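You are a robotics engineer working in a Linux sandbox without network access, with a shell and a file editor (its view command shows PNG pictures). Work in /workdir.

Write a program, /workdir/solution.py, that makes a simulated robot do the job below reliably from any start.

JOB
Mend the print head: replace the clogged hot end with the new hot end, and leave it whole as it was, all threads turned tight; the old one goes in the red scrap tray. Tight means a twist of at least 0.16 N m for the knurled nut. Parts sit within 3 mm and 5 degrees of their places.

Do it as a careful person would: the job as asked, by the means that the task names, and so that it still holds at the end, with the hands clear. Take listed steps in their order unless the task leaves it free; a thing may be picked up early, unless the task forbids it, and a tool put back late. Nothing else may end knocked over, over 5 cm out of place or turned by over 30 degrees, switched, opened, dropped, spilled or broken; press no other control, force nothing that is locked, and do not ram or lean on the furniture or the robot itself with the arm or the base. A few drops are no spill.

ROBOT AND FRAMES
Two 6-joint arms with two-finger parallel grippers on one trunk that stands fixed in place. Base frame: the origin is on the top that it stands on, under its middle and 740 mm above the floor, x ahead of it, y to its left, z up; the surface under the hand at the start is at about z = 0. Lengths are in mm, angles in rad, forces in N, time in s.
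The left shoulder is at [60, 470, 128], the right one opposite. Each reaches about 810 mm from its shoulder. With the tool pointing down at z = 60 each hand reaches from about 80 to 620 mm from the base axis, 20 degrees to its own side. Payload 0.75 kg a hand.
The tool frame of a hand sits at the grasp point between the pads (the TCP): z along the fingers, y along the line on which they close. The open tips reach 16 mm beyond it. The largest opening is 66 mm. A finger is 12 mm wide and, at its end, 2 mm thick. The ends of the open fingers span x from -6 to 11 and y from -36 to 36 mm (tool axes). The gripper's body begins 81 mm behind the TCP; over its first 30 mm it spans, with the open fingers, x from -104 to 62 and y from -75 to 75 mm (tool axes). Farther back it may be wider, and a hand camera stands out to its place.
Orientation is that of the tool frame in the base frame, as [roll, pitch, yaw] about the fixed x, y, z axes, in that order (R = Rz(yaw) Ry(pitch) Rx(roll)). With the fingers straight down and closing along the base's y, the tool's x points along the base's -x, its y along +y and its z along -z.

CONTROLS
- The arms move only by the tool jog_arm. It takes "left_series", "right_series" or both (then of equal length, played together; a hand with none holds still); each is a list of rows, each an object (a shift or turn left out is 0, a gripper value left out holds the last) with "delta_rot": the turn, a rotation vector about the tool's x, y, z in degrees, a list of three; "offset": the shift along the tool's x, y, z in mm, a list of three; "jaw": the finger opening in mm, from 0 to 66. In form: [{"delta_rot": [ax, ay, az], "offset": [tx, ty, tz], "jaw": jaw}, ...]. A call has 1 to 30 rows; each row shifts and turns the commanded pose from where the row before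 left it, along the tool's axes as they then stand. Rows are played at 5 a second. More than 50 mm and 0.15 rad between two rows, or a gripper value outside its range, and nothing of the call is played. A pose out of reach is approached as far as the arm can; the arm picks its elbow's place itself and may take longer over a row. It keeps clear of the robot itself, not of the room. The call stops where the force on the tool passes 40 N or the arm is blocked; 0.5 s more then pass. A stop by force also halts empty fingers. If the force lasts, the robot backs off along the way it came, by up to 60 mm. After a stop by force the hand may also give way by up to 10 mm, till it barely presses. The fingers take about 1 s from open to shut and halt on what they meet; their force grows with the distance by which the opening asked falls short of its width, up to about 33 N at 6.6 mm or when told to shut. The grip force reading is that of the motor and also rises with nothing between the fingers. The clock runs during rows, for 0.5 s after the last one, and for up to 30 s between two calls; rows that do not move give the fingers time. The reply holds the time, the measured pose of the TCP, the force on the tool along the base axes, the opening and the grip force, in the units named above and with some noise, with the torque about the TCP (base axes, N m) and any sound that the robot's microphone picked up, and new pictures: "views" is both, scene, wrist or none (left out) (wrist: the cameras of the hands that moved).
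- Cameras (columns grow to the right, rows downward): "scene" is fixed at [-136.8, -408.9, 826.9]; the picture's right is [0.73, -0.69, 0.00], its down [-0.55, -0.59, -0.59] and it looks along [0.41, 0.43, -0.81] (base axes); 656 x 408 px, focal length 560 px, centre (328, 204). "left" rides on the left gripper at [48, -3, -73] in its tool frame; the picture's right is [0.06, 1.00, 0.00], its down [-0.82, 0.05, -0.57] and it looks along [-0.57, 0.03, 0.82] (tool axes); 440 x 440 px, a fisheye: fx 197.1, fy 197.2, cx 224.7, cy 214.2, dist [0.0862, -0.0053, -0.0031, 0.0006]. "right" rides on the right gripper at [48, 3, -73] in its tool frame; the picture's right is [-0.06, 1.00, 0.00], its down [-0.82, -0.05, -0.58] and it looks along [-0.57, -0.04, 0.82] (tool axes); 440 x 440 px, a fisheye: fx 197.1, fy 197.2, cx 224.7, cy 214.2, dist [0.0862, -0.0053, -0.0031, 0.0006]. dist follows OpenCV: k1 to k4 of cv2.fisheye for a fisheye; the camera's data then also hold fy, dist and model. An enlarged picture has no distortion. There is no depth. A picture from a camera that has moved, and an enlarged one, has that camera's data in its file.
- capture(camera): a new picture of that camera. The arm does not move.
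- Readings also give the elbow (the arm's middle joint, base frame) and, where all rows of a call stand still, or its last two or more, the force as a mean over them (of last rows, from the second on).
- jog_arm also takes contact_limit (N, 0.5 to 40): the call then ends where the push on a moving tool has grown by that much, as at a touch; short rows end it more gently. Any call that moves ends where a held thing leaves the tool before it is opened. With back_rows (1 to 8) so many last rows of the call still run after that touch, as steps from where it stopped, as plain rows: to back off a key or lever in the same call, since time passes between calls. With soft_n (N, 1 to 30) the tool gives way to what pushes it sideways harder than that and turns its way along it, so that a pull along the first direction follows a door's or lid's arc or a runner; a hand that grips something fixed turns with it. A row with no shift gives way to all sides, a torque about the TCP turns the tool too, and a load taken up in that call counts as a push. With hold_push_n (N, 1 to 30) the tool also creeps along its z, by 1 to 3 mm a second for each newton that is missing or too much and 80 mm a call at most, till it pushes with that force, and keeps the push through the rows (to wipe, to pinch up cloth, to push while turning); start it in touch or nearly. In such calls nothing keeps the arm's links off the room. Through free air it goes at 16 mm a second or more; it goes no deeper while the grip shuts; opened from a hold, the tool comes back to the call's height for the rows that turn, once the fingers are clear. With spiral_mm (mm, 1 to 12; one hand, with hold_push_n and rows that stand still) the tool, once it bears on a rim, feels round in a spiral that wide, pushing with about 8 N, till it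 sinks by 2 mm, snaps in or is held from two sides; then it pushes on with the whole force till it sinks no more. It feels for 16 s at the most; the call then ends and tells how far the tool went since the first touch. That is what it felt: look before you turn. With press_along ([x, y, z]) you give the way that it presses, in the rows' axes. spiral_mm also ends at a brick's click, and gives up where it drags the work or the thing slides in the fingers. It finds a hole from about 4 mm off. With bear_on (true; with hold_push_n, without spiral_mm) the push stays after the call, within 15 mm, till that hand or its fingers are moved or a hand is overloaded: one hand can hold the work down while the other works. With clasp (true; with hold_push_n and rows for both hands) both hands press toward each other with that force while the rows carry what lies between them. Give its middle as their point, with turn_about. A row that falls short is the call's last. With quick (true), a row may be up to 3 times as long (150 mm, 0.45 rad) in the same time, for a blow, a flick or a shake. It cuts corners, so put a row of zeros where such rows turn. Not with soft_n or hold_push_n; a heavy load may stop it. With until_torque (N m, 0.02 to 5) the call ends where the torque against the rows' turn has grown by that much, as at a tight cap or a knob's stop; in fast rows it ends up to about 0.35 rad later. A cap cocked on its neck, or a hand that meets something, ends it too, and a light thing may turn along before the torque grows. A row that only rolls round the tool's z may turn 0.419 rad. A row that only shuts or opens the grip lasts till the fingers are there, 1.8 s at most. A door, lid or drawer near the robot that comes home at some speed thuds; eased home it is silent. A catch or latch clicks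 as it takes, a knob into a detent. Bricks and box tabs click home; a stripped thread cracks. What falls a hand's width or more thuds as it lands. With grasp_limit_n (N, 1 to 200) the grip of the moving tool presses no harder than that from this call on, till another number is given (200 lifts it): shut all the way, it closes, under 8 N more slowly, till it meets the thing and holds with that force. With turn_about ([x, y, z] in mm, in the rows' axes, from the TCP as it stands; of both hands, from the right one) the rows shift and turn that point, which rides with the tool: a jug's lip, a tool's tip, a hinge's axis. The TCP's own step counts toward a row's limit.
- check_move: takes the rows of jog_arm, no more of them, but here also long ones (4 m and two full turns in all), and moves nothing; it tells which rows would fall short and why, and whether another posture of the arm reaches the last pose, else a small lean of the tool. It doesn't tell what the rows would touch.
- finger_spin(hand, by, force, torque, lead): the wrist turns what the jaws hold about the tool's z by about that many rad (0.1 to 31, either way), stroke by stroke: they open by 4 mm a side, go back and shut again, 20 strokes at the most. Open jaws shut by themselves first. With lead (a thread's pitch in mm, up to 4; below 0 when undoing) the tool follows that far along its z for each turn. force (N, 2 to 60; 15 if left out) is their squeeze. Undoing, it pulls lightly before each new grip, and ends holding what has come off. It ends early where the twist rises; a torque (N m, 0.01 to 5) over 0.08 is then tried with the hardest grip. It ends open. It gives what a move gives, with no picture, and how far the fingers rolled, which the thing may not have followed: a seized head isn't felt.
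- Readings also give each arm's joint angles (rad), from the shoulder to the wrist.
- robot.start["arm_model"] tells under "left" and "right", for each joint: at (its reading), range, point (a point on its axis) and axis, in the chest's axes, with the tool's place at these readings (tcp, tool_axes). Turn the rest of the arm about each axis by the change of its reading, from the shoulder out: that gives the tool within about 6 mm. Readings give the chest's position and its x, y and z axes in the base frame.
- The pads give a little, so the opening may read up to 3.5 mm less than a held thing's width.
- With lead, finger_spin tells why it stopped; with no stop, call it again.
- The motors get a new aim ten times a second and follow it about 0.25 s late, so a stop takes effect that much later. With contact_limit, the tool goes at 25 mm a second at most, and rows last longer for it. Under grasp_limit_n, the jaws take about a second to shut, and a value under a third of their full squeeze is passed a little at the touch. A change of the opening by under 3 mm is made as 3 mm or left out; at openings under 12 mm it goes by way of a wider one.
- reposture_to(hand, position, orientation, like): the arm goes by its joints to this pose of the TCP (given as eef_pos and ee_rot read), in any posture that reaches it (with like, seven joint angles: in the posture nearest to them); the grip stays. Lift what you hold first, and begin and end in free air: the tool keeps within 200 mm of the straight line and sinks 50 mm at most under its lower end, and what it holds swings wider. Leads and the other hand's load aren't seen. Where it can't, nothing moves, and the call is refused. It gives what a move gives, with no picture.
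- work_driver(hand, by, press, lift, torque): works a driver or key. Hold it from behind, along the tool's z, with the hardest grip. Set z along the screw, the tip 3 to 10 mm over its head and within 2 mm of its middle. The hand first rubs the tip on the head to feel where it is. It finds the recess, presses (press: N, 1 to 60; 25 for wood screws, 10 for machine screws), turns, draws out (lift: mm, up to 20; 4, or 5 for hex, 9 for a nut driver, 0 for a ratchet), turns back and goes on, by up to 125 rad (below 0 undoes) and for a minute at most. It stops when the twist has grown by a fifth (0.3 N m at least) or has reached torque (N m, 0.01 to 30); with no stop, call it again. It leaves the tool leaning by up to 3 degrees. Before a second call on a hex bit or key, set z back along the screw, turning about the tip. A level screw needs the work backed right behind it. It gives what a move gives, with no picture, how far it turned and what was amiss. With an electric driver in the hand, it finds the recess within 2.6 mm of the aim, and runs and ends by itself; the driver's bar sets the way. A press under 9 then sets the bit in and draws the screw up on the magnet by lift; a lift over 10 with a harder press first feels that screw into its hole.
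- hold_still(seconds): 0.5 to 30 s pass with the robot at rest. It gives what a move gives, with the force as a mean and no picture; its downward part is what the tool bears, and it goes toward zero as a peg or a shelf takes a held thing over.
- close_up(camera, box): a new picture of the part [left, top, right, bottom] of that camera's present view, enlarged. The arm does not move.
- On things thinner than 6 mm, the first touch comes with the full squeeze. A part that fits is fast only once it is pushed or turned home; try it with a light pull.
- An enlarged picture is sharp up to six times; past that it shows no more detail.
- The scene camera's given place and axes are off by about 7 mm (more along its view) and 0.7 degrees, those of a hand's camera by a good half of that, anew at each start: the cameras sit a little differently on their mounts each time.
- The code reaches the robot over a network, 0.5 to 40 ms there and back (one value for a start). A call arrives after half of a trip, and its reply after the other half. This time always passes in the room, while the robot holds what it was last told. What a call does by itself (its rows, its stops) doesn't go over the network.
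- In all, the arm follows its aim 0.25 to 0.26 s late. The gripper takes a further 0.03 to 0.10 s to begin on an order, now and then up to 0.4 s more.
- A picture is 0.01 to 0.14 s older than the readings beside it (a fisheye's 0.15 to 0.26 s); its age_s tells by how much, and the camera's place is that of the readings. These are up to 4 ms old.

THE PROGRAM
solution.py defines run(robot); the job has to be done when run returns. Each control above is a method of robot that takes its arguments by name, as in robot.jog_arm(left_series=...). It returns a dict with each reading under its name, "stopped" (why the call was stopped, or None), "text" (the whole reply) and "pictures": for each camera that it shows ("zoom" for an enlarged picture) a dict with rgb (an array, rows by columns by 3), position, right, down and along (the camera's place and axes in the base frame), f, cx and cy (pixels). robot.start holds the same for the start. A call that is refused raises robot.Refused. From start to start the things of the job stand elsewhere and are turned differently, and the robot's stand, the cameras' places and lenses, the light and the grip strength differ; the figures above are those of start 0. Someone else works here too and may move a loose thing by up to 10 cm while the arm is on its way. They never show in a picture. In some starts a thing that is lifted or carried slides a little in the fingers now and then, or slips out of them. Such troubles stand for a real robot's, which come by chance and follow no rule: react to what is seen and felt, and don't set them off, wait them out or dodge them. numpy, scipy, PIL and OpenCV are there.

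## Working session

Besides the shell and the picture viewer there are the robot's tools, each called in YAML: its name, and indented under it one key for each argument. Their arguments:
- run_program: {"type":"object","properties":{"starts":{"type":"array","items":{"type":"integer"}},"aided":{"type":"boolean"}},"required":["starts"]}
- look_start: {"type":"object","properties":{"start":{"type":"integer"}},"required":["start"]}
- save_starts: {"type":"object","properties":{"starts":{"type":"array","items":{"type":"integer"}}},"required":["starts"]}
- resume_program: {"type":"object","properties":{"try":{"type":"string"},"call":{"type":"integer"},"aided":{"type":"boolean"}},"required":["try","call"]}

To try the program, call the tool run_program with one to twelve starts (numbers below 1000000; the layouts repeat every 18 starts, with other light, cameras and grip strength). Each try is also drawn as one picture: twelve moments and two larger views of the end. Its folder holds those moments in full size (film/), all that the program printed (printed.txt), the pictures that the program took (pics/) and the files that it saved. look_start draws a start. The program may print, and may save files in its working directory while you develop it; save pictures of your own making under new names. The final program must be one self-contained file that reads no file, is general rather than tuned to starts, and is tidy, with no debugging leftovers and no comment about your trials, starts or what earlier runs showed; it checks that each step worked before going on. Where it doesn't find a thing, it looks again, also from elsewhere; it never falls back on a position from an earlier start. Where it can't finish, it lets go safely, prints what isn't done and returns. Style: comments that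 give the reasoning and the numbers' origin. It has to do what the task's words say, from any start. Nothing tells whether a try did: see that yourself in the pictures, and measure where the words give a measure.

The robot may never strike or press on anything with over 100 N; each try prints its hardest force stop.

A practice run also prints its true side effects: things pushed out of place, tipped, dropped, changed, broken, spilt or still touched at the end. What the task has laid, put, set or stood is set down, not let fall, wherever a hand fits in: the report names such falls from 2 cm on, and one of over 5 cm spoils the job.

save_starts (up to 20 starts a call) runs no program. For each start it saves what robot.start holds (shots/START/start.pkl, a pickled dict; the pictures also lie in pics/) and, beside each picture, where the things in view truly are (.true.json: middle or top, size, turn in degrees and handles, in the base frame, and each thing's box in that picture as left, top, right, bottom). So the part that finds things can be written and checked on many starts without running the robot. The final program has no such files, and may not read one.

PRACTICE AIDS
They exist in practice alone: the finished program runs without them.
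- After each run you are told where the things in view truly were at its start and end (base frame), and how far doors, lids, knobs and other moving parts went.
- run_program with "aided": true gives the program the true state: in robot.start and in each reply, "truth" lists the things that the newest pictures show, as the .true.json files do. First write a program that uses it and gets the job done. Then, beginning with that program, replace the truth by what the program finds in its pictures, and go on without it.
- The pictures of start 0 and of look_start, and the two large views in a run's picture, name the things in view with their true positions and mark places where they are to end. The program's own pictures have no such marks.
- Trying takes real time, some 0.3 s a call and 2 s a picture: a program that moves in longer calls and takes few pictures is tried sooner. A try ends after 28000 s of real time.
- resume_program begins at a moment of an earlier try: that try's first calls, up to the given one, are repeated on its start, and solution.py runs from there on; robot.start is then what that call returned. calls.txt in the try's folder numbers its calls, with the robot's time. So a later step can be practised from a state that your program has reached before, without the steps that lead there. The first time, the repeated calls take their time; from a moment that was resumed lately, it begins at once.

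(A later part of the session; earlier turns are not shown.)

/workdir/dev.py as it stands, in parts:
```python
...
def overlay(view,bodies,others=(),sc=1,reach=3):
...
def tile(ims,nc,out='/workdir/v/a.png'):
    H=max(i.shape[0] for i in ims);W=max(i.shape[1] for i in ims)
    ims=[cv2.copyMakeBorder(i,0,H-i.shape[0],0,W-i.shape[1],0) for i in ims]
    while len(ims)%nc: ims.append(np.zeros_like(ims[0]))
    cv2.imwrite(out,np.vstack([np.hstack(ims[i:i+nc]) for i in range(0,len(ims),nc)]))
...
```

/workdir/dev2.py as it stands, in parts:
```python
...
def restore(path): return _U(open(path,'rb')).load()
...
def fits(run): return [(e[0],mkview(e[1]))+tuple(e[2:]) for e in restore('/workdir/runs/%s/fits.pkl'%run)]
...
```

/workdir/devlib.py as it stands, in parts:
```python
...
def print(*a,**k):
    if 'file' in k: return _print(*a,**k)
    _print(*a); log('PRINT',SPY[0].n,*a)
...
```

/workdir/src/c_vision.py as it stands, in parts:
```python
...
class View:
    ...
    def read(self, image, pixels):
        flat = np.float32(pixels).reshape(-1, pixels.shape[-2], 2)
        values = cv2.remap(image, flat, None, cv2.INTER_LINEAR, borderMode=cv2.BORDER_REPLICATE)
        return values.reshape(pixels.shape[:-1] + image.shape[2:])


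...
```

```bash
cd /workdir; cat src/h_job.py; cat devlib.py lg.sh ed.py
```

```text
# ---------------------------------------------------------------------------
# The job, in the order of the leaflet.
# ---------------------------------------------------------------------------

# A nut is held on the roll axis, with the finger tips 1 mm over the lower edge of
# its knurl: they then pass over the tube coupler on the extruder.
NUT_GRASPS = [Grasp(shift(z=21.5) @ turn("z", way) @ DOWN, 24, 38) for way in range(0, 360, 30)]
# The extruder is too long for the jaws; across motor and wheel it is balanced.
EXTRUDER_GRASPS = [Grasp(shift(7, 0, 34) @ turn("z", way) @ DOWN @ shift(-3.5), 55.5, 66) for way in (90, -90)]


def neck_grasp(way, opening, cost=0.0):
    """From the side, 16 degrees toward the nozzle and with the camera on that
    side: the hand is then nearly upright over a lying hot end, and its camera
    clears the table when the hot end stands in the carriage."""
    return Grasp(shift(z=12.3) @ turn("z", way) @ turn("y", 106) @ shift(*-PAD), 15.5, opening, cost)


NECK_GRASPS = [neck_grasp(way, opening, abs(way) / 10 + (34 - opening) / 4)
               for way in (0, 15, -15) for opening in (34, 25)]
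# Round the middle of the fins, their lower end or the sock; tilted across and
# along the hot end as far as it takes to keep the hand off its neighbours.
FIN_GRASPS = [Grasp(shift(z=along) @ turn("z", way) @ turn("y", 90 + lean) @ turn("z", flip) @ shift(*-PAD) @ shift(z=-back),
                    width, width + play, cost + (abs(way) + abs(lean)) / 10 + (16 - play) / 4)
              for along, width, back, cost in ((-14, 21.5, 0, 0), (-23, 21.5, 0, 1), (-43, 14.5, 1.5, 4))
              for way in (0, 12, -12, 24, -24) for lean in (0, 8, -8, 16, -16, 24, -24, 32, -32)
              for flip in (0, 180) for play in (16, 9)]


def laid(spot, azimuth):
    """A hot end lying with its middle over a spot, on the rim of its flange."""
    return spot @ turn("z", azimuth) @ shift(21, 0, 13.9) @ turn("y", 84)


class Job(Hands):
    # Strokes run between these angles of the last joint, whose range is 175.
    SWING = 150
    LEAD = PITCH * 2 * SWING / 360
    # Where to try a part that didn't go in: as measured anew, then to all sides.
    TRIES = [shift(x, y) for x, y in ((0, 0), (0, 0), (1.2, 0), (-1.2, 0), (0, 1.2), (0, -1.2))]
    TIGHT = 0.16

    def holder(self, thing):
        return next((arm for arm in self.arms.values() if arm.held is thing), None)

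    def locate(self, thing):
        if thing.place is None and not self.holder(thing):
            self.find(thing)

    def inspect(self, thing):
        """Measures a part that should be in its seat, from above."""
        bench, arm = self.bench, self.right
        for way in (0, 40, -40):
            self.travel(arm, self.roll_pose(bench.head @ shift(z=190), way), jaw=66)
            if bench.sight_head(arm):
                found = bench.measure(arm, thing, thing.place, spread((0.7, 0.7, 3), 1))
                if found.share > 0.6:
                    thing.place = thing.last_place = found.place
                    if bench.seated(thing):
                        return
        raise Trouble("the %s doesn't sit in its place" % thing.name)

    # -- turning a nut

    def roll_pose(self, place, degrees):
        """The tool pointing down at a place, with its last joint at an angle."""
        return shift(*place[:3, 3]) @ turn("z", heading(place[:2, 3] - self.right.chain.shoulder[:2]) - degrees) @ DOWN

    def grip_nut(self, nut, degrees, ahead=0.5):
        """Lets go of a nut on its stud, rolls the hand to an angle and grips anew,
        with the nut some way ahead of the roll axis, toward the pads' middle."""
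        arm = self.right
        grasp = Grasp(inv(nut.place) @ self.roll_pose(nut.place @ shift(z=22), degrees) @ shift(-ahead), 24, 36)
        if np.linalg.norm(gap(arm.tool, nut.place @ grasp.tool)[:3]) < 10:
            arm.jaws(grasp.opening)
            arm.roll(degrees)
            log('   drift', (arm.tool @ inv(grasp.tool))[:3, 3] - nut.place[:3, 3])
            arm.settle(nut.place @ grasp.tool, (0, 0, 10), 1.2, 1.5, tries=4)
        elif not self.approach(arm, nut, grasp):
            raise Trouble("the fingers don't get round a nut")
        arm.relax()
        if abs(arm.jaws(0) - grasp.width) > 2.5:
            raise Trouble("a nut is not between the fingers")
        return grasp

    def stuck(self, arm):
        """Whether what the fingers hold stays down under a light pull: 9 mm of
        aim is some 10 N, half of what makes them slip."""
        aim, height = arm.aim, arm.tool[2, 3]
        arm.play([shift(z=9) @ aim], rest=3)
        log('   rise %.1f' % (arm.tool[2, 3] - height))
        if arm.tool[2, 3] - height > 2.5:
            return False
        arm.play([aim])
        return True

    def twist_now(self):
        """The reading of the right hand's twist, in the sense of tightening."""
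        return -self.right.torque @ self.right.tool[:3, 2]

    def unscrew(self, nut):
        """Strokes until the nut comes up; twice as many as its thread should take at most."""
        arm, top = self.right, self.bench.seat(nut)[2, 3] + THREAD
        for _ in range(16):
            grasp = self.grip_nut(nut, self.SWING)
            arm.roll(-self.SWING)
            if not self.stuck(arm):
                nut.place = arm.tool @ inv(grasp.tool)
                self.take(arm, nut, grasp)
                arm.go(shift(z=15) @ arm.tool, speed=40)
                return
            nut.place = shift(z=min(self.LEAD, top - nut.place[2, 3])) @ nut.place
        raise Trouble("a nut doesn't come off")

    def start_nut(self, nut):
        """Presses a nut on its stud, gives it a stroke and tries it with a pull."""
        arm = self.holder(nut) or self.pick(nut, NUT_GRASPS, [self.right])
        for miss in self.TRIES:
            seat = self.bench.seat(nut)
            seat = levelled(self.roll_pose(seat, -self.SWING) @ nut.grip) @ shift(z=seat[2, 3])
            seat[:2, 3] = (self.bench.seat(nut) @ miss)[:2, 3]
            self.line_up(arm, seat, 24, THREAD + 4, (0, 0, 0))
            arm.go(self.hold_over(arm, seat, THREAD - 3.5), speed=25)
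            cocked = arm.roll(self.SWING, until_torque=0.12)
            if cocked:
                arm.roll(-self.SWING - 15)
            elif self.stuck(arm):
                nut.place, arm.held = self.bench.seat(nut) @ shift(z=THREAD - self.LEAD), None
                return
        raise Trouble("a nut doesn't take its thread")

    def run_down(self, nut):
        """Strokes until the nut bears. Returns the twist that is read while it
        runs free, which is the friction of the wrist."""
        arm, bottom, free = self.right, self.bench.seat(nut)[2, 3], []
        for _ in range(16):
            self.grip_nut(nut, -self.SWING)
            arm.roll(-self.SWING + 2, rest=0)
            bears = arm.roll(self.SWING, until_torque=0.12)
            done = (np.degrees(arm.q[5]) + self.SWING) / 360 * PITCH
            nut.place = shift(z=-min(done, nut.place[2, 3] - bottom)) @ nut.place
            log('   stroke', bears, 'left %.2f twist %.3f' % (nut.place[2, 3] - bottom, self.twist_now()))
            if bears and nut.place[2, 3] < bottom + 1.5:
                return
        raise Trouble("a nut doesn't come down on the extruder")

    def tighten(self, nut):
        """Pulls of 30 degrees with the hardest grip. The fingers slip at about
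        0.25 N m, like a clutch, and a longer slip would walk them off the nut.
        The twist is what the wrist reads beyond its own friction."""
        arm, twists = self.right, []

        def pull():
            readings = []
            for angle in range(-10, 16, 5):
                arm.roll(angle, rest=2)
                readings.append(self.twist_now())
            log('   pull', np.array(readings), arm.opening)
            return np.array(readings)

        arm.jaws(35)
        arm.roll(-15)
        friction = np.median(pull())
        for _ in range(5):
            self.grip_nut(nut, -15, ahead=2)
            twists.append(np.median(pull()[-3:]) - friction)
            if len(twists) > 1 and min(twists[-2:]) > 1.2 * self.TIGHT:
                break
        arm.jaws(35)
        arm.go(shift(z=30) @ arm.tool)
        if max(twists) < self.TIGHT:
            raise Trouble("a nut took only %.2f N m" % max(twists))
        print("nut tightened to %.2f N m" % max(twists))

    # -- putting a part into its seat

    def hold_over(self, arm, place, height):
        """The tool pose that holds the part at a height over a place."""
        return place @ shift(z=height) @ inv(arm.held.grip)

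    def line_up(self, arm, seat, high, low, point):
        """Measures head and grip with the part well over its seat, then brings
        it down and sets the point of it that enters first over its hole."""
        self.travel(arm, self.hold_over(arm, seat, high), speed=120)
        if not (self.bench.sight_head(arm) and self.check_grip(arm)):
            raise Trouble("the %s is not to be made out over its seat" % arm.held.name)
        point = apply(arm.held.grip, point)
        arm.settle(self.hold_over(arm, seat, high), point, 1.2, 2.5, tries=3)
        arm.go(self.hold_over(arm, seat, low + 1), rest=3, contact_limit=18)
        self.bench.sight_head(arm)
        arm.settle(self.hold_over(arm, seat, low), point)

    def sink(self, arm, seat, heights):
        """Lets the part down by stages. One that stays behind is moved round in
        a small circle under the arm's light push; false if that doesn't help."""
        for height in heights:
            def behind():
                return (arm.tool @ arm.held.grip)[2, 3] - seat[2, 3] > max(height + 3.5, 2)

            arm.go(self.hold_over(arm, seat, height), speed=30, rest=2)
            if behind():
                circle = [shift(3 * np.cos(a), 3 * np.sin(a)) @ arm.aim for a in np.linspace(0, 2 * np.pi, 13)]
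                arm.play(circle + [arm.aim], rest=3)
                if behind():
                    return False
        return True

    def insert(self, arm, seat, high, low, point, heights):
        for miss in self.TRIES:
            self.line_up(arm, seat @ miss, high, low, point)
            if self.sink(arm, seat @ miss, heights):
                thing = arm.held
                self.release(arm, self.HOVER)
                thing.place = self.bench.seat(thing)
                return
        raise Trouble("the %s doesn't go into its seat" % arm.held.name)

    # -- the steps; each can be taken up again from wherever it broke off

    def parking(self, thing, now):
        """Free places for a part that is now at some pose, turned as little as may be."""
        ways = sorted(range(-150, 181, 30), key=abs)
        if isinstance(thing, HotEnd):
            return (laid(spot, heading(now[:3, 2]) + way) for spot in self.bench.free_spots(30) for way in ways)
        radius = np.abs(thing.points[:, :2]).max()
        return (spot @ turn("z", heading(now[:3, 0]) + way) for spot in self.bench.free_spots(radius) for way in ways)

    def park(self, arm):
        thing = arm.held
        self.lay(arm, lambda: self.parking(thing, arm.tool @ thing.grip))

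    def take_off_nut(self, nut):
        bench, extruder, grasp = self.bench, self.bench.extruder, EXTRUDER_GRASPS[0]
        self.locate(nut)
        if bench.seated(nut):
            self.unscrew(nut)
        if self.holder(nut):
            # The best place for the extruder, which needs far more room, is kept free.
            extruder.width, bench.kept = grasp.width, []
            places = (p for p in self.parking(extruder, bench.head) if self.fits(self.right, extruder, inv(grasp.tool), p))
            bench.kept = [([rod("grey", 56, (0, 40))], place) for place in itertools.islice(places, 1)]
            self.park(self.right)
        bench.kept = []

    def take_off_extruder(self):
        extruder = self.bench.extruder
        self.locate(extruder)
        if self.bench.seated(extruder):
            self.pick(extruder, EXTRUDER_GRASPS, [self.right], lift=STUD_TOP - DECK + 12)
        if self.holder(extruder):
            self.park(self.right)

    def in_tray(self):
        bench = self.bench
        if bench.old.place is None:
            return False
        inside = apply(inv(bench.tray.place) @ bench.old.place, bench.old.points)
        return bool(np.all(np.abs(inside[:, :2]) < (66, 51)) and inside[:, 2].min() < 12)

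    def scrap_old(self):
        bench, old = self.bench, self.bench.old
        self.locate(bench.tray)
        self.locate(old)
        if bench.seated(old):
            self.pick(old, [neck_grasp(90, 30)], [self.right], lift=70)
            old.grip = old.grip @ turn("z", 90)
        elif not self.holder(old) and not self.in_tray():
            self.pick(old, FIN_GRASPS, self.arms.values())
        if self.holder(old):
            self.lay(self.holder(old), lambda: (laid(bench.tray.place @ shift(z=4), way) for way in (0, 180, 30, -30, 150, -150)))
        if not self.in_tray():
            raise Trouble("the clogged hot end is not in the tray")

    def handy_places(self, arm, grip, now):
        """Where an arm could lay the new hot end so that a hand gets at its neck."""
        new = self.bench.new
        return (place for place in itertools.islice(self.parking(new, now), 0, None, 5)
                if self.fits(arm, new, grip, place) and self.choose(new, place, NECK_GRASPS[:1], self.arms.values(), 7))

    def fetch(self):
        """Takes the new hot end by its fins, which needs less room, and lays it
        down again where a hand gets at its neck."""
        new = self.bench.new

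        def has_place(arm):
            choice = self.choose(new, new.place, FIN_GRASPS, [arm])
            if choice:
                new.width = choice[1].width
                return next(self.handy_places(arm, inv(choice[1].tool), new.place), None) is not None

        arm = self.holder(new) or self.pick(new, FIN_GRASPS, list(filter(has_place, self.arms.values())) or self.arms.values())
        self.lay(arm, lambda: self.handy_places(arm, new.grip, arm.tool @ new.grip))

    def fit_hot_end(self):
        bench, new = self.bench, self.bench.new
        self.locate(new)
        if not bench.seated(new):
            if self.holder(new) or not self.choose(new, new.place, NECK_GRASPS, self.arms.values()):
                self.fetch()
            arm = self.pick(new, NECK_GRASPS, self.arms.values())
            new.grip = new.grip @ turn("z", heading(inv(new.grip)[:3, 2]))
            # The hand comes from its own side, with that stud between its fingers.
            seat = bench.seat(new) @ turn("z", 90 if arm is self.right else -90)
            self.travel(arm, self.hold_over(arm, seat @ shift(-80), 42), speed=120)
            bench.sight_head(arm)
            self.check_grip(arm)
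            # The nozzle meets the deck at a height of 59, the fins at 30.
            self.insert(arm, seat, 75, 33, (0, 0, -30), (24, 12, -3))
        self.inspect(new)

    def fit_extruder(self):
        extruder = self.bench.extruder
        self.locate(extruder)
        if not self.bench.seated(extruder):
            arm = self.holder(extruder) or self.pick(extruder, EXTRUDER_GRASPS, [self.right])
            # It meets the studs at a height of 40, the hot end's neck at 17.
            self.insert(arm, self.bench.seat(extruder), 56, 43, (0, 0, 0), (33, 21, 10, -3))
        self.inspect(extruder)

    def fit_nut(self, nut):
        self.locate(nut)
        if not self.bench.seated(nut):
            self.start_nut(nut)
        self.run_down(nut)
        self.tighten(nut)

    def check_all(self):
        bench = self.bench
        for thing in [bench.extruder] + bench.nuts:
            self.inspect(thing)

    def steps(self):
        first, second = self.bench.nuts
        return [("find the parts", self.survey),
                ("take off the first nut", lambda: self.take_off_nut(first)),
                ("take off the second nut", lambda: self.take_off_nut(second)),
                ("take off the extruder", self.take_off_extruder),
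                ("put the clogged hot end in the tray", self.scrap_old),
                ("fit the new hot end", self.fit_hot_end),
                ("put the extruder back", self.fit_extruder),
                ("screw on the first nut", lambda: self.fit_nut(first)),
                ("screw on the second nut", lambda: self.fit_nut(second)),
                ("check the print head", self.check_all)]

    def back_off(self):
        """Frees the working hand after trouble: a load is lifted, empty fingers
        open and draw back the way they came."""
        arm = self.working
        if arm is None or self.bench.room(apply(arm.tool, self.outline(arm))) > 15:
            return
        try:
            if arm.held:
                arm.go(shift(z=25) @ arm.tool, speed=40, contact_limit=18)
            else:
                arm.jaws(min(arm.opening + 12, 66))
                arm.go(arm.tool @ shift(z=-40), contact_limit=18)
        except Trouble as trouble:
            print("while backing off:", trouble)

    def attempt(self, step):
        for _ in range(4):
            try:
                step()
                return True
            except Trouble as trouble:
                print("trying again:", trouble)
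                self.back_off()
        return False

    def leave(self):
        """Sets down what a hand still holds and takes both off the work."""
        for arm in self.arms.values():
            self.attempt(lambda: arm.held and self.park(arm))
        self.attempt(lambda: self.working and self.rest(self.working))

    def work(self, first=0):
        steps = self.steps()
        for number, (_, step) in list(enumerate(steps))[first:]:
            if not self.attempt(step):
                print("not done: " + "; ".join(name for name, _ in steps[number:]))
                break
            checkpoint(self, 's%d' % (number + 1))
        else:
            print("the print head is mended")
        self.leave()

import pickle,io,time
np.set_printoptions(precision=2,suppress=True,linewidth=200)
def log(*a):
    with open('log.txt','a') as f: print(*a,file=f)
def deg6(v): return np.r_[v[:3],np.degrees(v[3:])]
def extra(r): return [l[:300] for l in r['text'].split('\n') if not l.startswith(('left','right','chest','time'))]
TRUTHS=[]
class Spy:
    def __init__(s,r): s.r=r; s.n=0; s.start=r.start; s.Refused=r.Refused; s.truth={}; s.t=0; s.eat(r.start)
    def eat(s,x):
        s.t=x.get('time',s.t)
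        if x.get('truth'): s.last=x['truth']
        for t in x.get('truth') or []:
            o=s.truth.get(t['name']); s.truth[t['name']]=t
            if o and t['name'] in ('new hot end','red scrap tray','print head leaflet') and o['centre'][2]<20+200*('leaf' in t['name']) and t['centre'][2]<20+200*('leaf' in t['name']) and np.abs(np.subtract(o['centre'],t['centre'])).max()>3: log('   MOVED',s.n,t['name'],o['centre'],o['yaw'],t['centre'],t['yaw'])
        if x.get('truth'): TRUTHS.append((s.n,x['truth']))
    def __getattr__(s,k):
        def f(**a):
            x=getattr(s.r,k)(**a); s.n+=1; s.eat(x)
            if x.get('stopped'): log('   STOP',s.n,x['stopped'][:300],x.get('right_force'),x.get('right_wrist_torque'))
            e=[l for l in extra(x) if l.startswith(('sound','heard','microphone'))]
            if e: log('   SOUND',s.n,e)
            return x
        return f
_print=print
def print(*a,**k):
    if 'file' in k: return _print(*a,**k)
    _print(*a); log('PRINT',SPY[0].n,*a)
SPY=[None]; VERB=[0]
class _P(pickle.Pickler):
    def persistent_id(s,o):
        if isinstance(o,Spy): return 'robot'
        if isinstance(o,type) and globals().get(o.__name__) is o and o.__module__==Arm.__module__: return o.__name__
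class _U(pickle.Unpickler):
    def persistent_load(s,n): return SPY[0] if n=='robot' else globals()[n]
def save(o,name):
    with open(name,'wb') as f: _P(f).dump(o)
def restore(path): return _U(open(path,'rb')).load()
def checkpoint(job,name):
    save((job,SPY[0].n),'ck_%s.pkl'%name); log('== %s call %d t %.0f'%(name,SPY[0].n,SPY[0].t))
FITS=[]
_fit=fit
def fit(view,solids,guess,doubt,others=(),search=0,reaches=(12,8,5,3,3)):
    f=_fit(view,solids,guess,doubt,others,search,reaches)
    FITS.append((SPY[0].n if SPY[0] else 0,view,solids,guess,doubt,others,search,f.place.copy(),f.share,f.count)); return f
def dump():
    V={}
    for e in FITS: V.setdefault(id(e[1]),{k:v for k,v in e[1].__dict__.items() if k not in ('smooth','tones')})
    save(TRUTHS,'truths.pkl'); save([(e[0],V[id(e[1])])+e[2:] for e in FITS],'fits.pkl')
def trace(cls,name,fn):
    o=getattr(cls,name)
    def f(s,*a,**k):
        pre=fn(s,a,k,None,True); r=o(s,*a,**k); m=fn(s,a,k,(pre,r),False)
        if m: log('  %d'%SPY[0].n,m)
        return r
    setattr(cls,name,f)
def _sight(s,a,k,x,pre):
    if pre: return a[0].tool
    return 'sight %s %.2f n%d %s'%(x[1],FITS[-1][-2],FITS[-1][-1],deg6(gap(x[0],a[0].tool)).round(1))
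trace(Bench,'sight_head',_sight)
def _meas(s,a,k,x,pre):
    if not pre: return 'measure %s %.2f n%d %s'%(a[1].name,x[1].share,x[1].count,deg6(gap(a[2],x[1].place)).round(1))
trace(Bench,'measure',_meas)
def _grip(s,a,k,x,pre):
    if pre: return a[0].held.grip
    return 'grip %.2f n%d %s'%(FITS[-1][-2],FITS[-1][-1],deg6(gap(x[0],a[0].held.grip)).round(1))
trace(Hands,'check_grip',_grip)
def _go(s,a,k,x,pre):
    if not pre and ('contact_limit' in k or VERB[0]): return 'touch-go %s miss %s F %s'%(x[1],deg6(gap(a[0],s.tool)).round(1),s.force)
trace(Arm,'go',_go)
def _settle(s,a,k,x,pre):
    if pre: return SPY[0].n
    if not x[1] or VERB[0]: return 'settle %s %d %s'%(x[1],SPY[0].n-x[0],(apply(s.tool,a[1])-apply(a[0],a[1])).round(1))
trace(Arm,'settle',_settle)
def _take(s,a,k,x,pre):
    if not pre: return 'take %s %s w%.1f cost %.1f at %s'%(a[0].side,a[1].name,a[0].opening,a[2].cost,a[1].last_place[:3,3].round())
trace(Hands,'take',_take)
def _rel(s,a,k,x,pre):
    if pre: return a[0].held
    return 'release %s at %s'%(x[0].name,x[0].place[:3,3].round(1))
trace(Hands,'release',_rel)
JOB=[None]
def begin(path=None):
    if path is None: JOB[0]=Job(SPY[0])
    else: JOB[0],SPY[0].n=restore('/workdir/runs/'+path+'.pkl')
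    return JOB[0]
def run(robot):
    SPY[0]=robot=Spy(robot)
    try: run2(robot)
    except Exception as e:
        import traceback; log(traceback.format_exc()[-900:]); print('CRASH',repr(e)); checkpoint(JOB[0],'crash')
    finally: dump()
#!/bin/bash
# short log: leaves out routine lines.  lg.sh 031_start0 [from-regex]
cat /workdir/runs/$1/log.txt | sed -n "/${2:-.}/,\$p" | grep -v "touch-go True\|stroke False\|sight True 0.[89]\|sight True 1\|^   pull\|rise [01]\.\|rise -0\|torque grew\|drift" | cut -c1-${3:-150}
def sub(f,a,b,c=1):
    s=open(f).read(); assert a in s,(f,a); open(f,'w').write(s.replace(a,b,c))
def cut(f,a,b,new):
    """replace from marker a up to (not including) marker b (None = end)"""
    s=open(f).read(); i=s.index(a); k=len(s) if b is None else s.index(b,i+1); open(f,'w').write(s[:i]+new+s[k:])
```

```bash
cd /workdir; cat dev2.py t14.py t20.py; for s in 0 1 12; do echo ---- $s; sed -n '/== s5/,$p' runs/031_start$s/log.txt | cut -c1-170 | head -60; done
```

```text
exec(open('/workdir/dev.py').read())
class _U(pickle.Unpickler):
    def persistent_load(s,n): return None if n=='robot' else globals()[n]
def restore(path): return _U(open(path,'rb')).load()
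def mkview(d):
    v=View.__new__(View); v.__dict__.update(d); v.smooth=cv2.GaussianBlur(v.rgb.astype(np.float32),(0,0),0.8); v.tones=tone(v.smooth); return v
def fits(run): return [(e[0],mkview(e[1]))+tuple(e[2:]) for e in restore('/workdir/runs/%s/fits.pkl'%run)]
def mapimg(b,sc=3):
    im=np.array([[128]*3,[255]*3,[0,0,255]],np.uint8)[b.map][::-1,::-1].copy()
    im=cv2.resize(im,None,fx=sc,fy=sc,interpolation=cv2.INTER_NEAREST)
    for s,p in b.bodies():
        for so in s:
            c=apply(p,so.corners)[:,:2]; ij=(c-b.CORNER)/b.CELL
            px=np.c_[(b.map.shape[1]-0.5-ij[:,1])*sc,(b.map.shape[0]-.5-ij[:,0])*sc]
            cv2.polylines(im,[cv2.convexHull(px.astype(np.int32))],True,(255,0,0),1)
    return im
# t14.py run:call ... -> overlays of the last fit at those calls
exec(open('dev2.py').read())
ims=[];C={}
for a in sys.argv[1:]:
    if '_' in a: run=a; F=fits(run); continue
    e=[e for e in F if e[0]==int(a)]; e=max(e,key=lambda e:e[-2])
    n,v,s,g,d,o,se,p,sh,c=e
    im=overlay(v,[(s,p)],o); k=440/max(im.shape); im=cv2.resize(im,None,fx=k,fy=k,interpolation=cv2.INTER_AREA); cv2.putText(im,'%s %d %.2f'%(run[4:],n,sh),(5,20),0,0.6,(0,255,255),2); ims.append(im)
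tile(ims,4)
exec(open('dev2.py').read())
run,name,a,b=sys.argv[1],sys.argv[2],int(sys.argv[3]),int(sys.argv[4])
last=None
for n,T in restore('runs/%s/truths.pkl'%run):
    if a<=n<=b:
        s=[(t['centre'],t['yaw'],t['tilt']) for t in T if t['name']==name]
        if s!=last: print(n,s)
        last=s
---- 0
== s5 call 238 t 373
  241 measure new hot end 0.82 n151 [-2.7 -2.7 -1.  -0.3 -0.9  0.3]
  243 measure new hot end 0.82 n169 [ 0.2 -0.7  1.  -0.1 -0.3  0. ]
  247 touch-go True miss [ 1.4 -0.3  1.5 -0.2  0.   0.1] F [ 2.4 -2.6  2.8]
  250 take left new hot end w14.3 cost 0.0 at [279.  53.  13.]
  251 touch-go True miss [-0.2 -0.7 -1.5  0.3  0.1  0.1] F [-0.8  0.9 -4.7]
  254 sight True 0.89 n321 [ 2.4  0.1 -1.3  0.2 -1.1  0.6]
  255 grip 0.73 n134 [ 0.2  0.1 -0.4  0.   0.4 -0.2]
  257 sight True 0.99 n202 [0.2 0.3 0.2 0.2 0.  0.1]
  258 grip 0.68 n109 [ 0.   0.1  0.1 -0.  -0.2 -0.1]
  262 touch-go True miss [-0.9 -0.2 -0.9  0.4 -0.  -0. ] F [ 0.  -1.1  3.8]
  263 sight True 0.93 n162 [-0.   0.1 -0.2 -0.1 -0.   0. ]
  270 release new hot end at [177.8 -37.8  76.9]
  274 sight True 0.96 n447 [ 0.2 -0.2 -0.1 -0.2  0.1 -0. ]
  275 measure new hot end 0.97 n109 [-0.2  0.5  0.4 -3.4  1.6  0.3]
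  277 sight True 0.98 n476 [ 0.1 -0.1  0.1 -0.   0.1  0.1]
  278 measure new hot end 0.99 n112 [ 0.2 -0.  -0.3 -0.   1.1  0. ]
  280 sight True 0.91 n348 [-0.1  0.1 -0.2  0.  -0.1  0. ]
  281 measure new hot end 0.98 n109 [-0.4  0.2 -0.8 -1.1 -1.3  0.2]
PRINT 281 trying again: the new hot end doesn't sit in its place
PRINT 281 trying again: there is no room to grip the new hot end
PRINT 281 trying again: there is no room to grip the new hot end
PRINT 281 trying again: there is no room to grip the new hot end
PRINT 281 not done: fit the new hot end; put the extruder back; screw on the first nut; screw on the second nut; check the print head
---- 1
== s5 call 234 t 365
  237 measure new hot end 0.62 n119 [-1.7 -2.5 -0.1  0.2 -0.4 -0.4]
  239 measure new hot end 0.63 n124 [ 0.4  0.1  1.4 -0.3  0.5 -0.2]
  241 touch-go True miss [ 0.1 -0.9 -0.7 -0.1 -0.3  0. ] F [ 0.8 -0.6  3. ]
  242 take left new hot end w13.5 cost 4.0 at [228.  37.  13.]
  243 touch-go True miss [ 0.7 -0.4 -2.1  0.2 -0.   0. ] F [ 0.2 -1.2 -4.7]
  246 grip 0.88 n143 [-0.3 -0.1 -0.7  0.1  0.5 -0. ]
  250 release new hot end at [ 99.1 190.8  13.4]
  253 measure new hot end 0.74 n143 [ 1.3  2.5 -2.7 -1.  -1.7  0.2]
  255 measure new hot end 0.70 n143 [ 0.3 -0.3  0.7  0.   0.   0.2]
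  256 touch-go True miss [ 0.5  0.4 -0.1 -0.1 -0.2 -0.2] F [-1.5 -0.1  3.7]
  257 take left new hot end w14.5 cost 0.0 at [101. 193.  12.]
  258 touch-go True miss [-0.5 -0.8  1.1 -0.2  0.1  0.3] F [-0.2 -0.1 -5.5]
  260 sight True 0.89 n293 [ 0.5  2.9 -2.3  0.4 -1.4  1.3]
  261 grip 0.52 n91 [ 0.4  0.5  0.6 -0.3  1.1  1. ]
  263 sight True 0.97 n244 [ 0.5 -0.3  0.1  0.2 -0.   0. ]
  264 grip 0.53 n75 [-1.2  0.1  1.5 -0.   3.8 -0.1]
  267 settle False 3 [-0.4 -0.5  4. ]
  268 touch-go True miss [ 2.6 -0.5  3.   0.1  0.1  0.2] F [ 1.2 -1.3  4.6]
  269 sight True 0.87 n226 [ 0.2  0.  -0.3 -0.1  0.   0.1]
   STOP 278 stopped in row 5 (left hand): the force on the tool passed its limit at 40 N (the readings are from after the stop); the commanded pose is now the measured on
PRINT 278 trying again: stopped in row 5 (left hand): the force on the tool passed its limit at 40 N (the readings are from after the stop); the commanded pose is now the
  279 touch-go True miss [ -0.9   2.  -12.3   1.    0.8   0.1] F [ 0.5  0.2 -6.8]
  282 grip 0.77 n123 [-0.4 -0.2  3.9  0.2 -9.3 -0.8]
  291 release new hot end at [128.4 161.3   5.7]
PRINT 291 trying again: there is no room to grip the new hot end
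PRINT 291 trying again: there is no room to grip the new hot end
PRINT 291 trying again: there is no room to grip the new hot end
PRINT 291 not done: fit the new hot end; put the extruder back; screw on the first nut; screw on the second nut; check the print head
---- 12
== s5 call 249 t 383
  252 measure new hot end 0.66 n121 [-0.8  0.9  0.1 -0.5 -0.8  0.3]
  254 measure new hot end 0.72 n136 [ 0.5 -0.5  0.6 -1.1 -1.4 -1.1]
  256 measure new hot end 0.70 n138 [-0.  -0.2 -0.   0.4  0.6  0.3]
  257 touch-go True miss [ 0.9  0.9 -0.  -0.2 -0.3 -0.1] F [-5.4 -6.3  1.1]
  260 take right new hot end w20.5 cost 3.0 at [375. -54.  13.]
  261 touch-go True miss [-1.  -0.4 -3.6 -0.2  0.6  0.3] F [ 0.6  0.4 -4.2]
  264 grip 0.76 n112 [ 0.1 -0.1  0.9  0.  -2.   0.2]
   MOVED 267 new hot end [133.0, 73.0, 19.0] 148.0 [133.0, 74.0, 12.0] 148.0
  269 release new hot end at [165.   89.7  15.6]
  272 measure new hot end 0.77 n143 [ 1.9 -4.4 -4.6 -1.9  1.3  0.1]
  274 measure new hot end 0.73 n149 [-0.5  0.1  0.   0.2 -0.2  0.2]
  277 touch-go True miss [ 4.2  2.5 -0.7  0.4 -0.6  0.3] F [ 1.4 -0.5  2.9]
  280 take left new hot end w14.0 cost 0.0 at [166.  85.  11.]
  281 touch-go True miss [ 0.3  1.2 -0.2  0.  -0.5 -0.6] F [ 0.7  1.2 -4.9]
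  284 sight True 0.89 n343 [-3.4  1.6 -1.3  0.3  1.9 -0.6]
  285 grip 0.61 n111 [ 1.8 -0.4  0.7  0.4  0.5 -1. ]
  287 sight True 0.96 n231 [-0.1 -0.4  0.9  0.1 -0.1 -0.1]
  288 grip 0.58 n90 [-1.2  0.2  1.6 -0.1  4.  -0.1]
  291 settle False 3 [-3.  -0.2  0.8]
  292 touch-go True miss [ 3.4 -0.5  0.6  0.  -0.3  0.4] F [-0.9  0.   4.4]
  293 sight True 0.84 n167 [-0.2 -0.1 -0.2 -0.1  0.1  0.1]
   STOP 302 stopped in row 5 (left hand): the force on the tool passed its limit at 40 N (the readings are from after the stop); the commanded pose is now the measured on
PRINT 302 trying again: stopped in row 5 (left hand): the force on the tool passed its limit at 40 N (the readings are from after the stop); the commanded pose is now the
  303 touch-go True miss [ 0.2 -0.2 -3.5 -0.2  1.1 -0.4] F [-1.5  0.  -5.9]
  306 grip 0.71 n123 [-0.   0.5  1.4 -0.2 -4.   0.5]
  314 release new hot end at [162.6  53.    6.4]
PRINT 314 trying again: there is no room to grip the new hot end
  316 touch-go True miss [-0.6 -1.1 -2.4  0.3  0.2  0.2] F [-0.6 -0.7 -4.7]
PRINT 316 trying again: there is no room to grip the new hot end
PRINT 316 trying again: there is no room to grip the new hot end
PRINT 316 not done: fit the new hot end; put the extruder back; screw on the first nut; screw on the second nut; check the print head
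```

```bash
cd /workdir; cat dev.py | head -60; python3 t14.py 031_start0 243 255 258 263 031_start1 255 261 264 269 031_start12 274 285 288 293
```

```text
import pickle,glob,sys,time,json
exec(open('/workdir/src/a_geom.py').read())
import os
if os.path.exists('/workdir/src/b_models.py'): exec(open('/workdir/src/b_models.py').read())
exec(open('/workdir/src/c_vision.py').read())
for _f in sorted(glob.glob('/workdir/src/[d-z]_*.py')): exec(open(_f).read())
np.set_printoptions(precision=2,suppress=True,linewidth=200)
def deg6(v): return np.r_[v[:3],np.degrees(v[3:])]
def overlay(view,bodies,others=(),sc=1,reach=3):
    im=cv2.resize(view.rgb,None,fx=sc,fy=sc,interpolation=cv2.INTER_CUBIC)[...,::-1].copy()
    for k,(s,p) in enumerate(bodies):
        o=Outline(view,s,p,list(others)+[b for j,b in enumerate(bodies) if j!=k])
        if len(o.points)==0: continue
        t,l=o.match(view,p,reach); px=view.pixels(apply(p,o.points))
        e=np.abs(np.sum((px-t)*o.normals,1))
        for u,ll,ee in zip(px,l,e):
            cv2.circle(im,tuple(np.round(((u+.5)*sc-.5)*16).astype(int)),12,(0,255,0) if ll>.25 and ee<1.5 else (255,0,255),-1,cv2.LINE_AA,4)
    return im
def tile(ims,nc,out='/workdir/v/a.png'):
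    H=max(i.shape[0] for i in ims);W=max(i.shape[1] for i in ims)
    ims=[cv2.copyMakeBorder(i,0,H-i.shape[0],0,W-i.shape[1],0) for i in ims]
    while len(ims)%nc: ims.append(np.zeros_like(ims[0]))
    cv2.imwrite(out,np.vstack([np.hstack(ims[i:i+nc]) for i in range(0,len(ims),nc)]))
def readpose(r,side): return pose(Rotation.from_euler('xyz',r[side+'_ee_rot']).as_matrix(),r[side+'_eef_pos'])
def loadpic(p):
    p=p.replace('.png',''); j=json.load(open(p+'.json')); j['rgb']=cv2.imread(p+'.png')[...,::-1]; return View(j)
```

View /workdir/v/a.png

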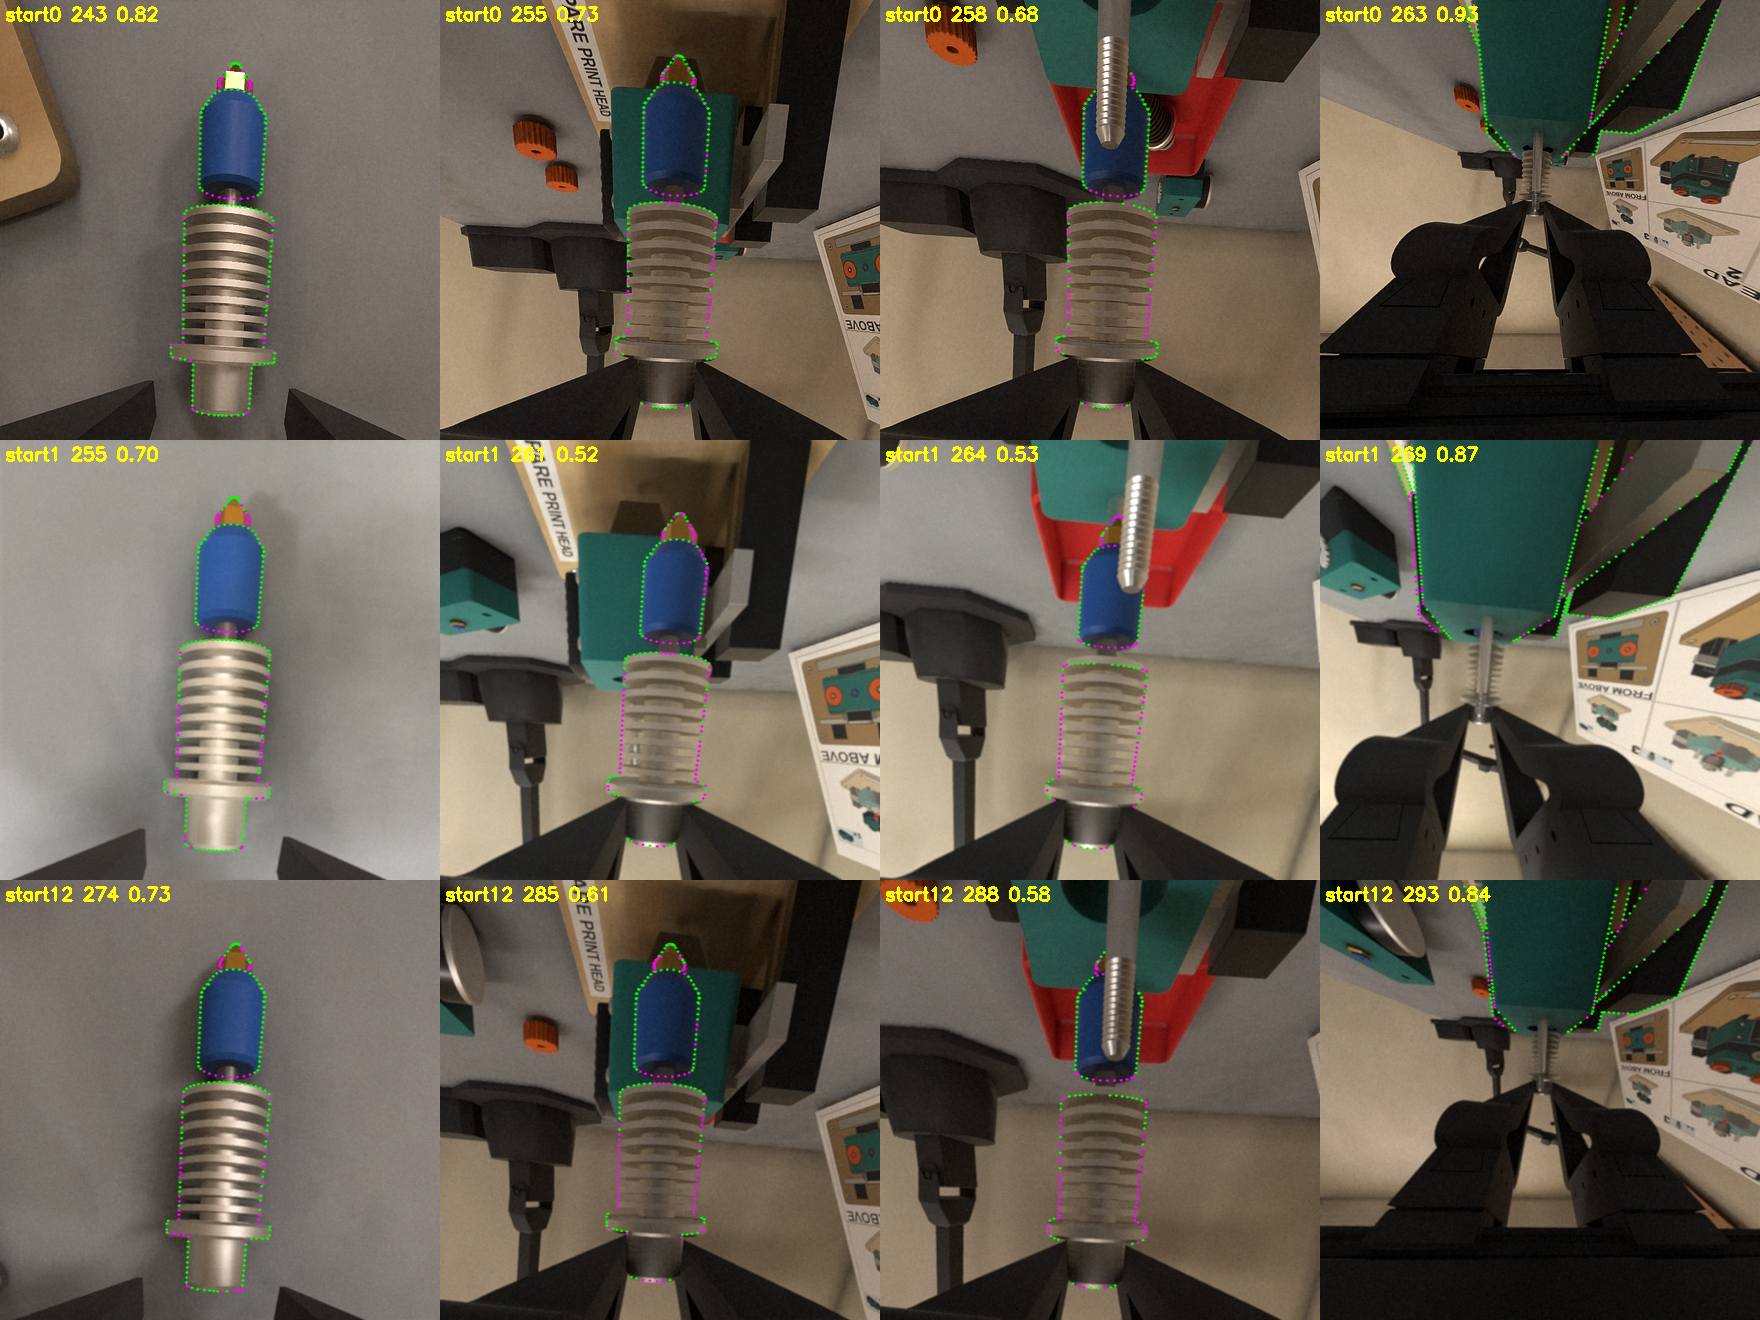

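```bash
cd /workdir; cat > t21.py <<'E'
exec(open('dev2.py').read())
ims=[]
for run,n in (('031_start0',243),('031_start1',255),('031_start0',255)):
    F=fits(run); e=max([e for e in F if e[0]==n],key=lambda e:e[-2]); n,v,s,g,d,o,se,p,sh,c=e
    print(v.size,v.focal)
    im=overlay(v,[(s,p)],o); h,w=im.shape[:2]; im=im[:,int(w*.33):int(w*.72)]
    ims.append(cv2.resize(im,None,fx=1100/h,fy=1100/h,interpolation=cv2.INTER_CUBIC))
tile(ims,3)
T=restore('runs/031_start0/truths.pkl'); print([t for n,x in T if n==255 for t in x if t['name']=='new hot end'])
E
python3 t21.py; python3 t20.py 031_start1 "new hot end" 250 285;  python3 t20.py 031_start12 "new hot end" 272 306; python3 t20.py 031_start0 "new hot end" 240 275
```

```text
[440 440] [380.1 380.1]
[440 440] [402.6 402.6]
[440 440] [317.1 317.1]
[{'name': 'new hot end', 'centre': [191.0, 46.0, 94.0], 'size': [28.0, 28.0, 76.0], 'yaw': 0.0, 'tilt': 2, 'foot_top_z': [55.0, 133.0]}]
250 [([129.0, 181.0, 12.0], 67.0, 84)]
257 [([130.0, 182.0, 12.0], 66.0, 84)]
258 [([130.0, 181.0, 43.0], 67.0, 84)]
259 [([247.0, 45.0, 94.0], -115.0, 4)]
262 [([240.0, -41.0, 130.0], -117.0, 3)]
265 [([238.0, -40.0, 130.0], -117.0, 4)]
266 [([237.0, -41.0, 131.0], -117.0, 4)]
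267 [([241.0, -39.0, 133.0], -118.0, 5)]
268 [([244.0, -39.0, 91.0], -117.0, 7)]
270 [([240.0, -39.0, 88.0], -117.0, 7)]
271 [([240.0, -38.0, 86.0], -117.0, 7)]
272 [([239.0, -39.0, 86.0], -117.0, 7)]
273 [([239.0, -38.0, 86.0], -117.0, 7)]
274 [([241.0, -38.0, 86.0], -117.0, 7)]
275 [([241.0, -39.0, 79.0], -117.0, 7)]
276 [([241.0, -40.0, 73.0], -118.0, 8)]
277 [([241.0, -40.0, 70.0], -119.0, 6)]
278 [([242.0, -40.0, 78.0], -120.0, 5)]
279 [([240.0, -39.0, 91.0], -120.0, 8)]
280 [([130.0, 180.0, 75.0], -118.0, 68)]
283 [([128.0, 182.0, 21.0], -130.0, 77)]
284 [([129.0, 181.0, 24.0], -130.0, 77)]
285 [([130.0, 182.0, 24.0], -130.0, 77)]
272 [([133.0, 75.0, 12.0], 148.0, 84)]
280 [([131.0, 72.0, 12.0], 149.0, 84)]
281 [([132.0, 74.0, 41.0], 148.0, 84)]
282 [([234.0, -9.0, 274.0], -1.0, 4)]
283 [([238.0, -9.0, 95.0], -1.0, 3)]
286 [([241.0, -88.0, 125.0], 0.0, 2)]
289 [([238.0, -89.0, 127.0], -1.0, 3)]
290 [([238.0, -89.0, 129.0], -1.0, 4)]
291 [([239.0, -88.0, 129.0], -2.0, 4)]
292 [([244.0, -88.0, 88.0], 0.0, 7)]
294 [([243.0, -87.0, 87.0], 0.0, 7)]
295 [([242.0, -87.0, 86.0], -1.0, 7)]
296 [([242.0, -87.0, 86.0], 0.0, 7)]
299 [([241.0, -89.0, 79.0], -1.0, 9)]
300 [([241.0, -90.0, 74.0], 0.0, 9)]
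301 [([241.0, -90.0, 72.0], 1.0, 7)]
302 [([241.0, -90.0, 79.0], 2.0, 6)]
303 [([241.0, -90.0, 101.0], 2.0, 7)]
304 [([135.0, 74.0, 85.0], 33.0, 72)]
240 [([278.0, 55.0, 12.0], 71.0, 84)]
251 [([278.0, 54.0, 40.0], 71.0, 84)]
252 [([192.0, 46.0, 156.0], 0.0, 2)]
253 [([191.0, 46.0, 94.0], 0.0, 2)]
256 [([192.0, -36.0, 129.0], 0.0, 2)]
259 [([191.0, -36.0, 129.0], 0.0, 2)]
260 [([191.0, -37.0, 128.0], 0.0, 2)]
261 [([191.0, -39.0, 129.0], 0.0, 3)]
262 [([190.0, -38.0, 88.0], 0.0, 2)]
264 [([191.0, -38.0, 87.0], 0.0, 2)]
265 [([192.0, -38.0, 88.0], 0.0, 2)]
266 [([191.0, -39.0, 81.0], 0.0, 3)]
267 [([191.0, -40.0, 67.0], 0.0, 4)]
268 [([191.0, -40.0, 56.0], 1.0, 2)]
269 [([191.0, -40.0, 55.0], 1.0, 0)]
270 [([191.0, -39.0, 55.0], 1.0, 0)]
```

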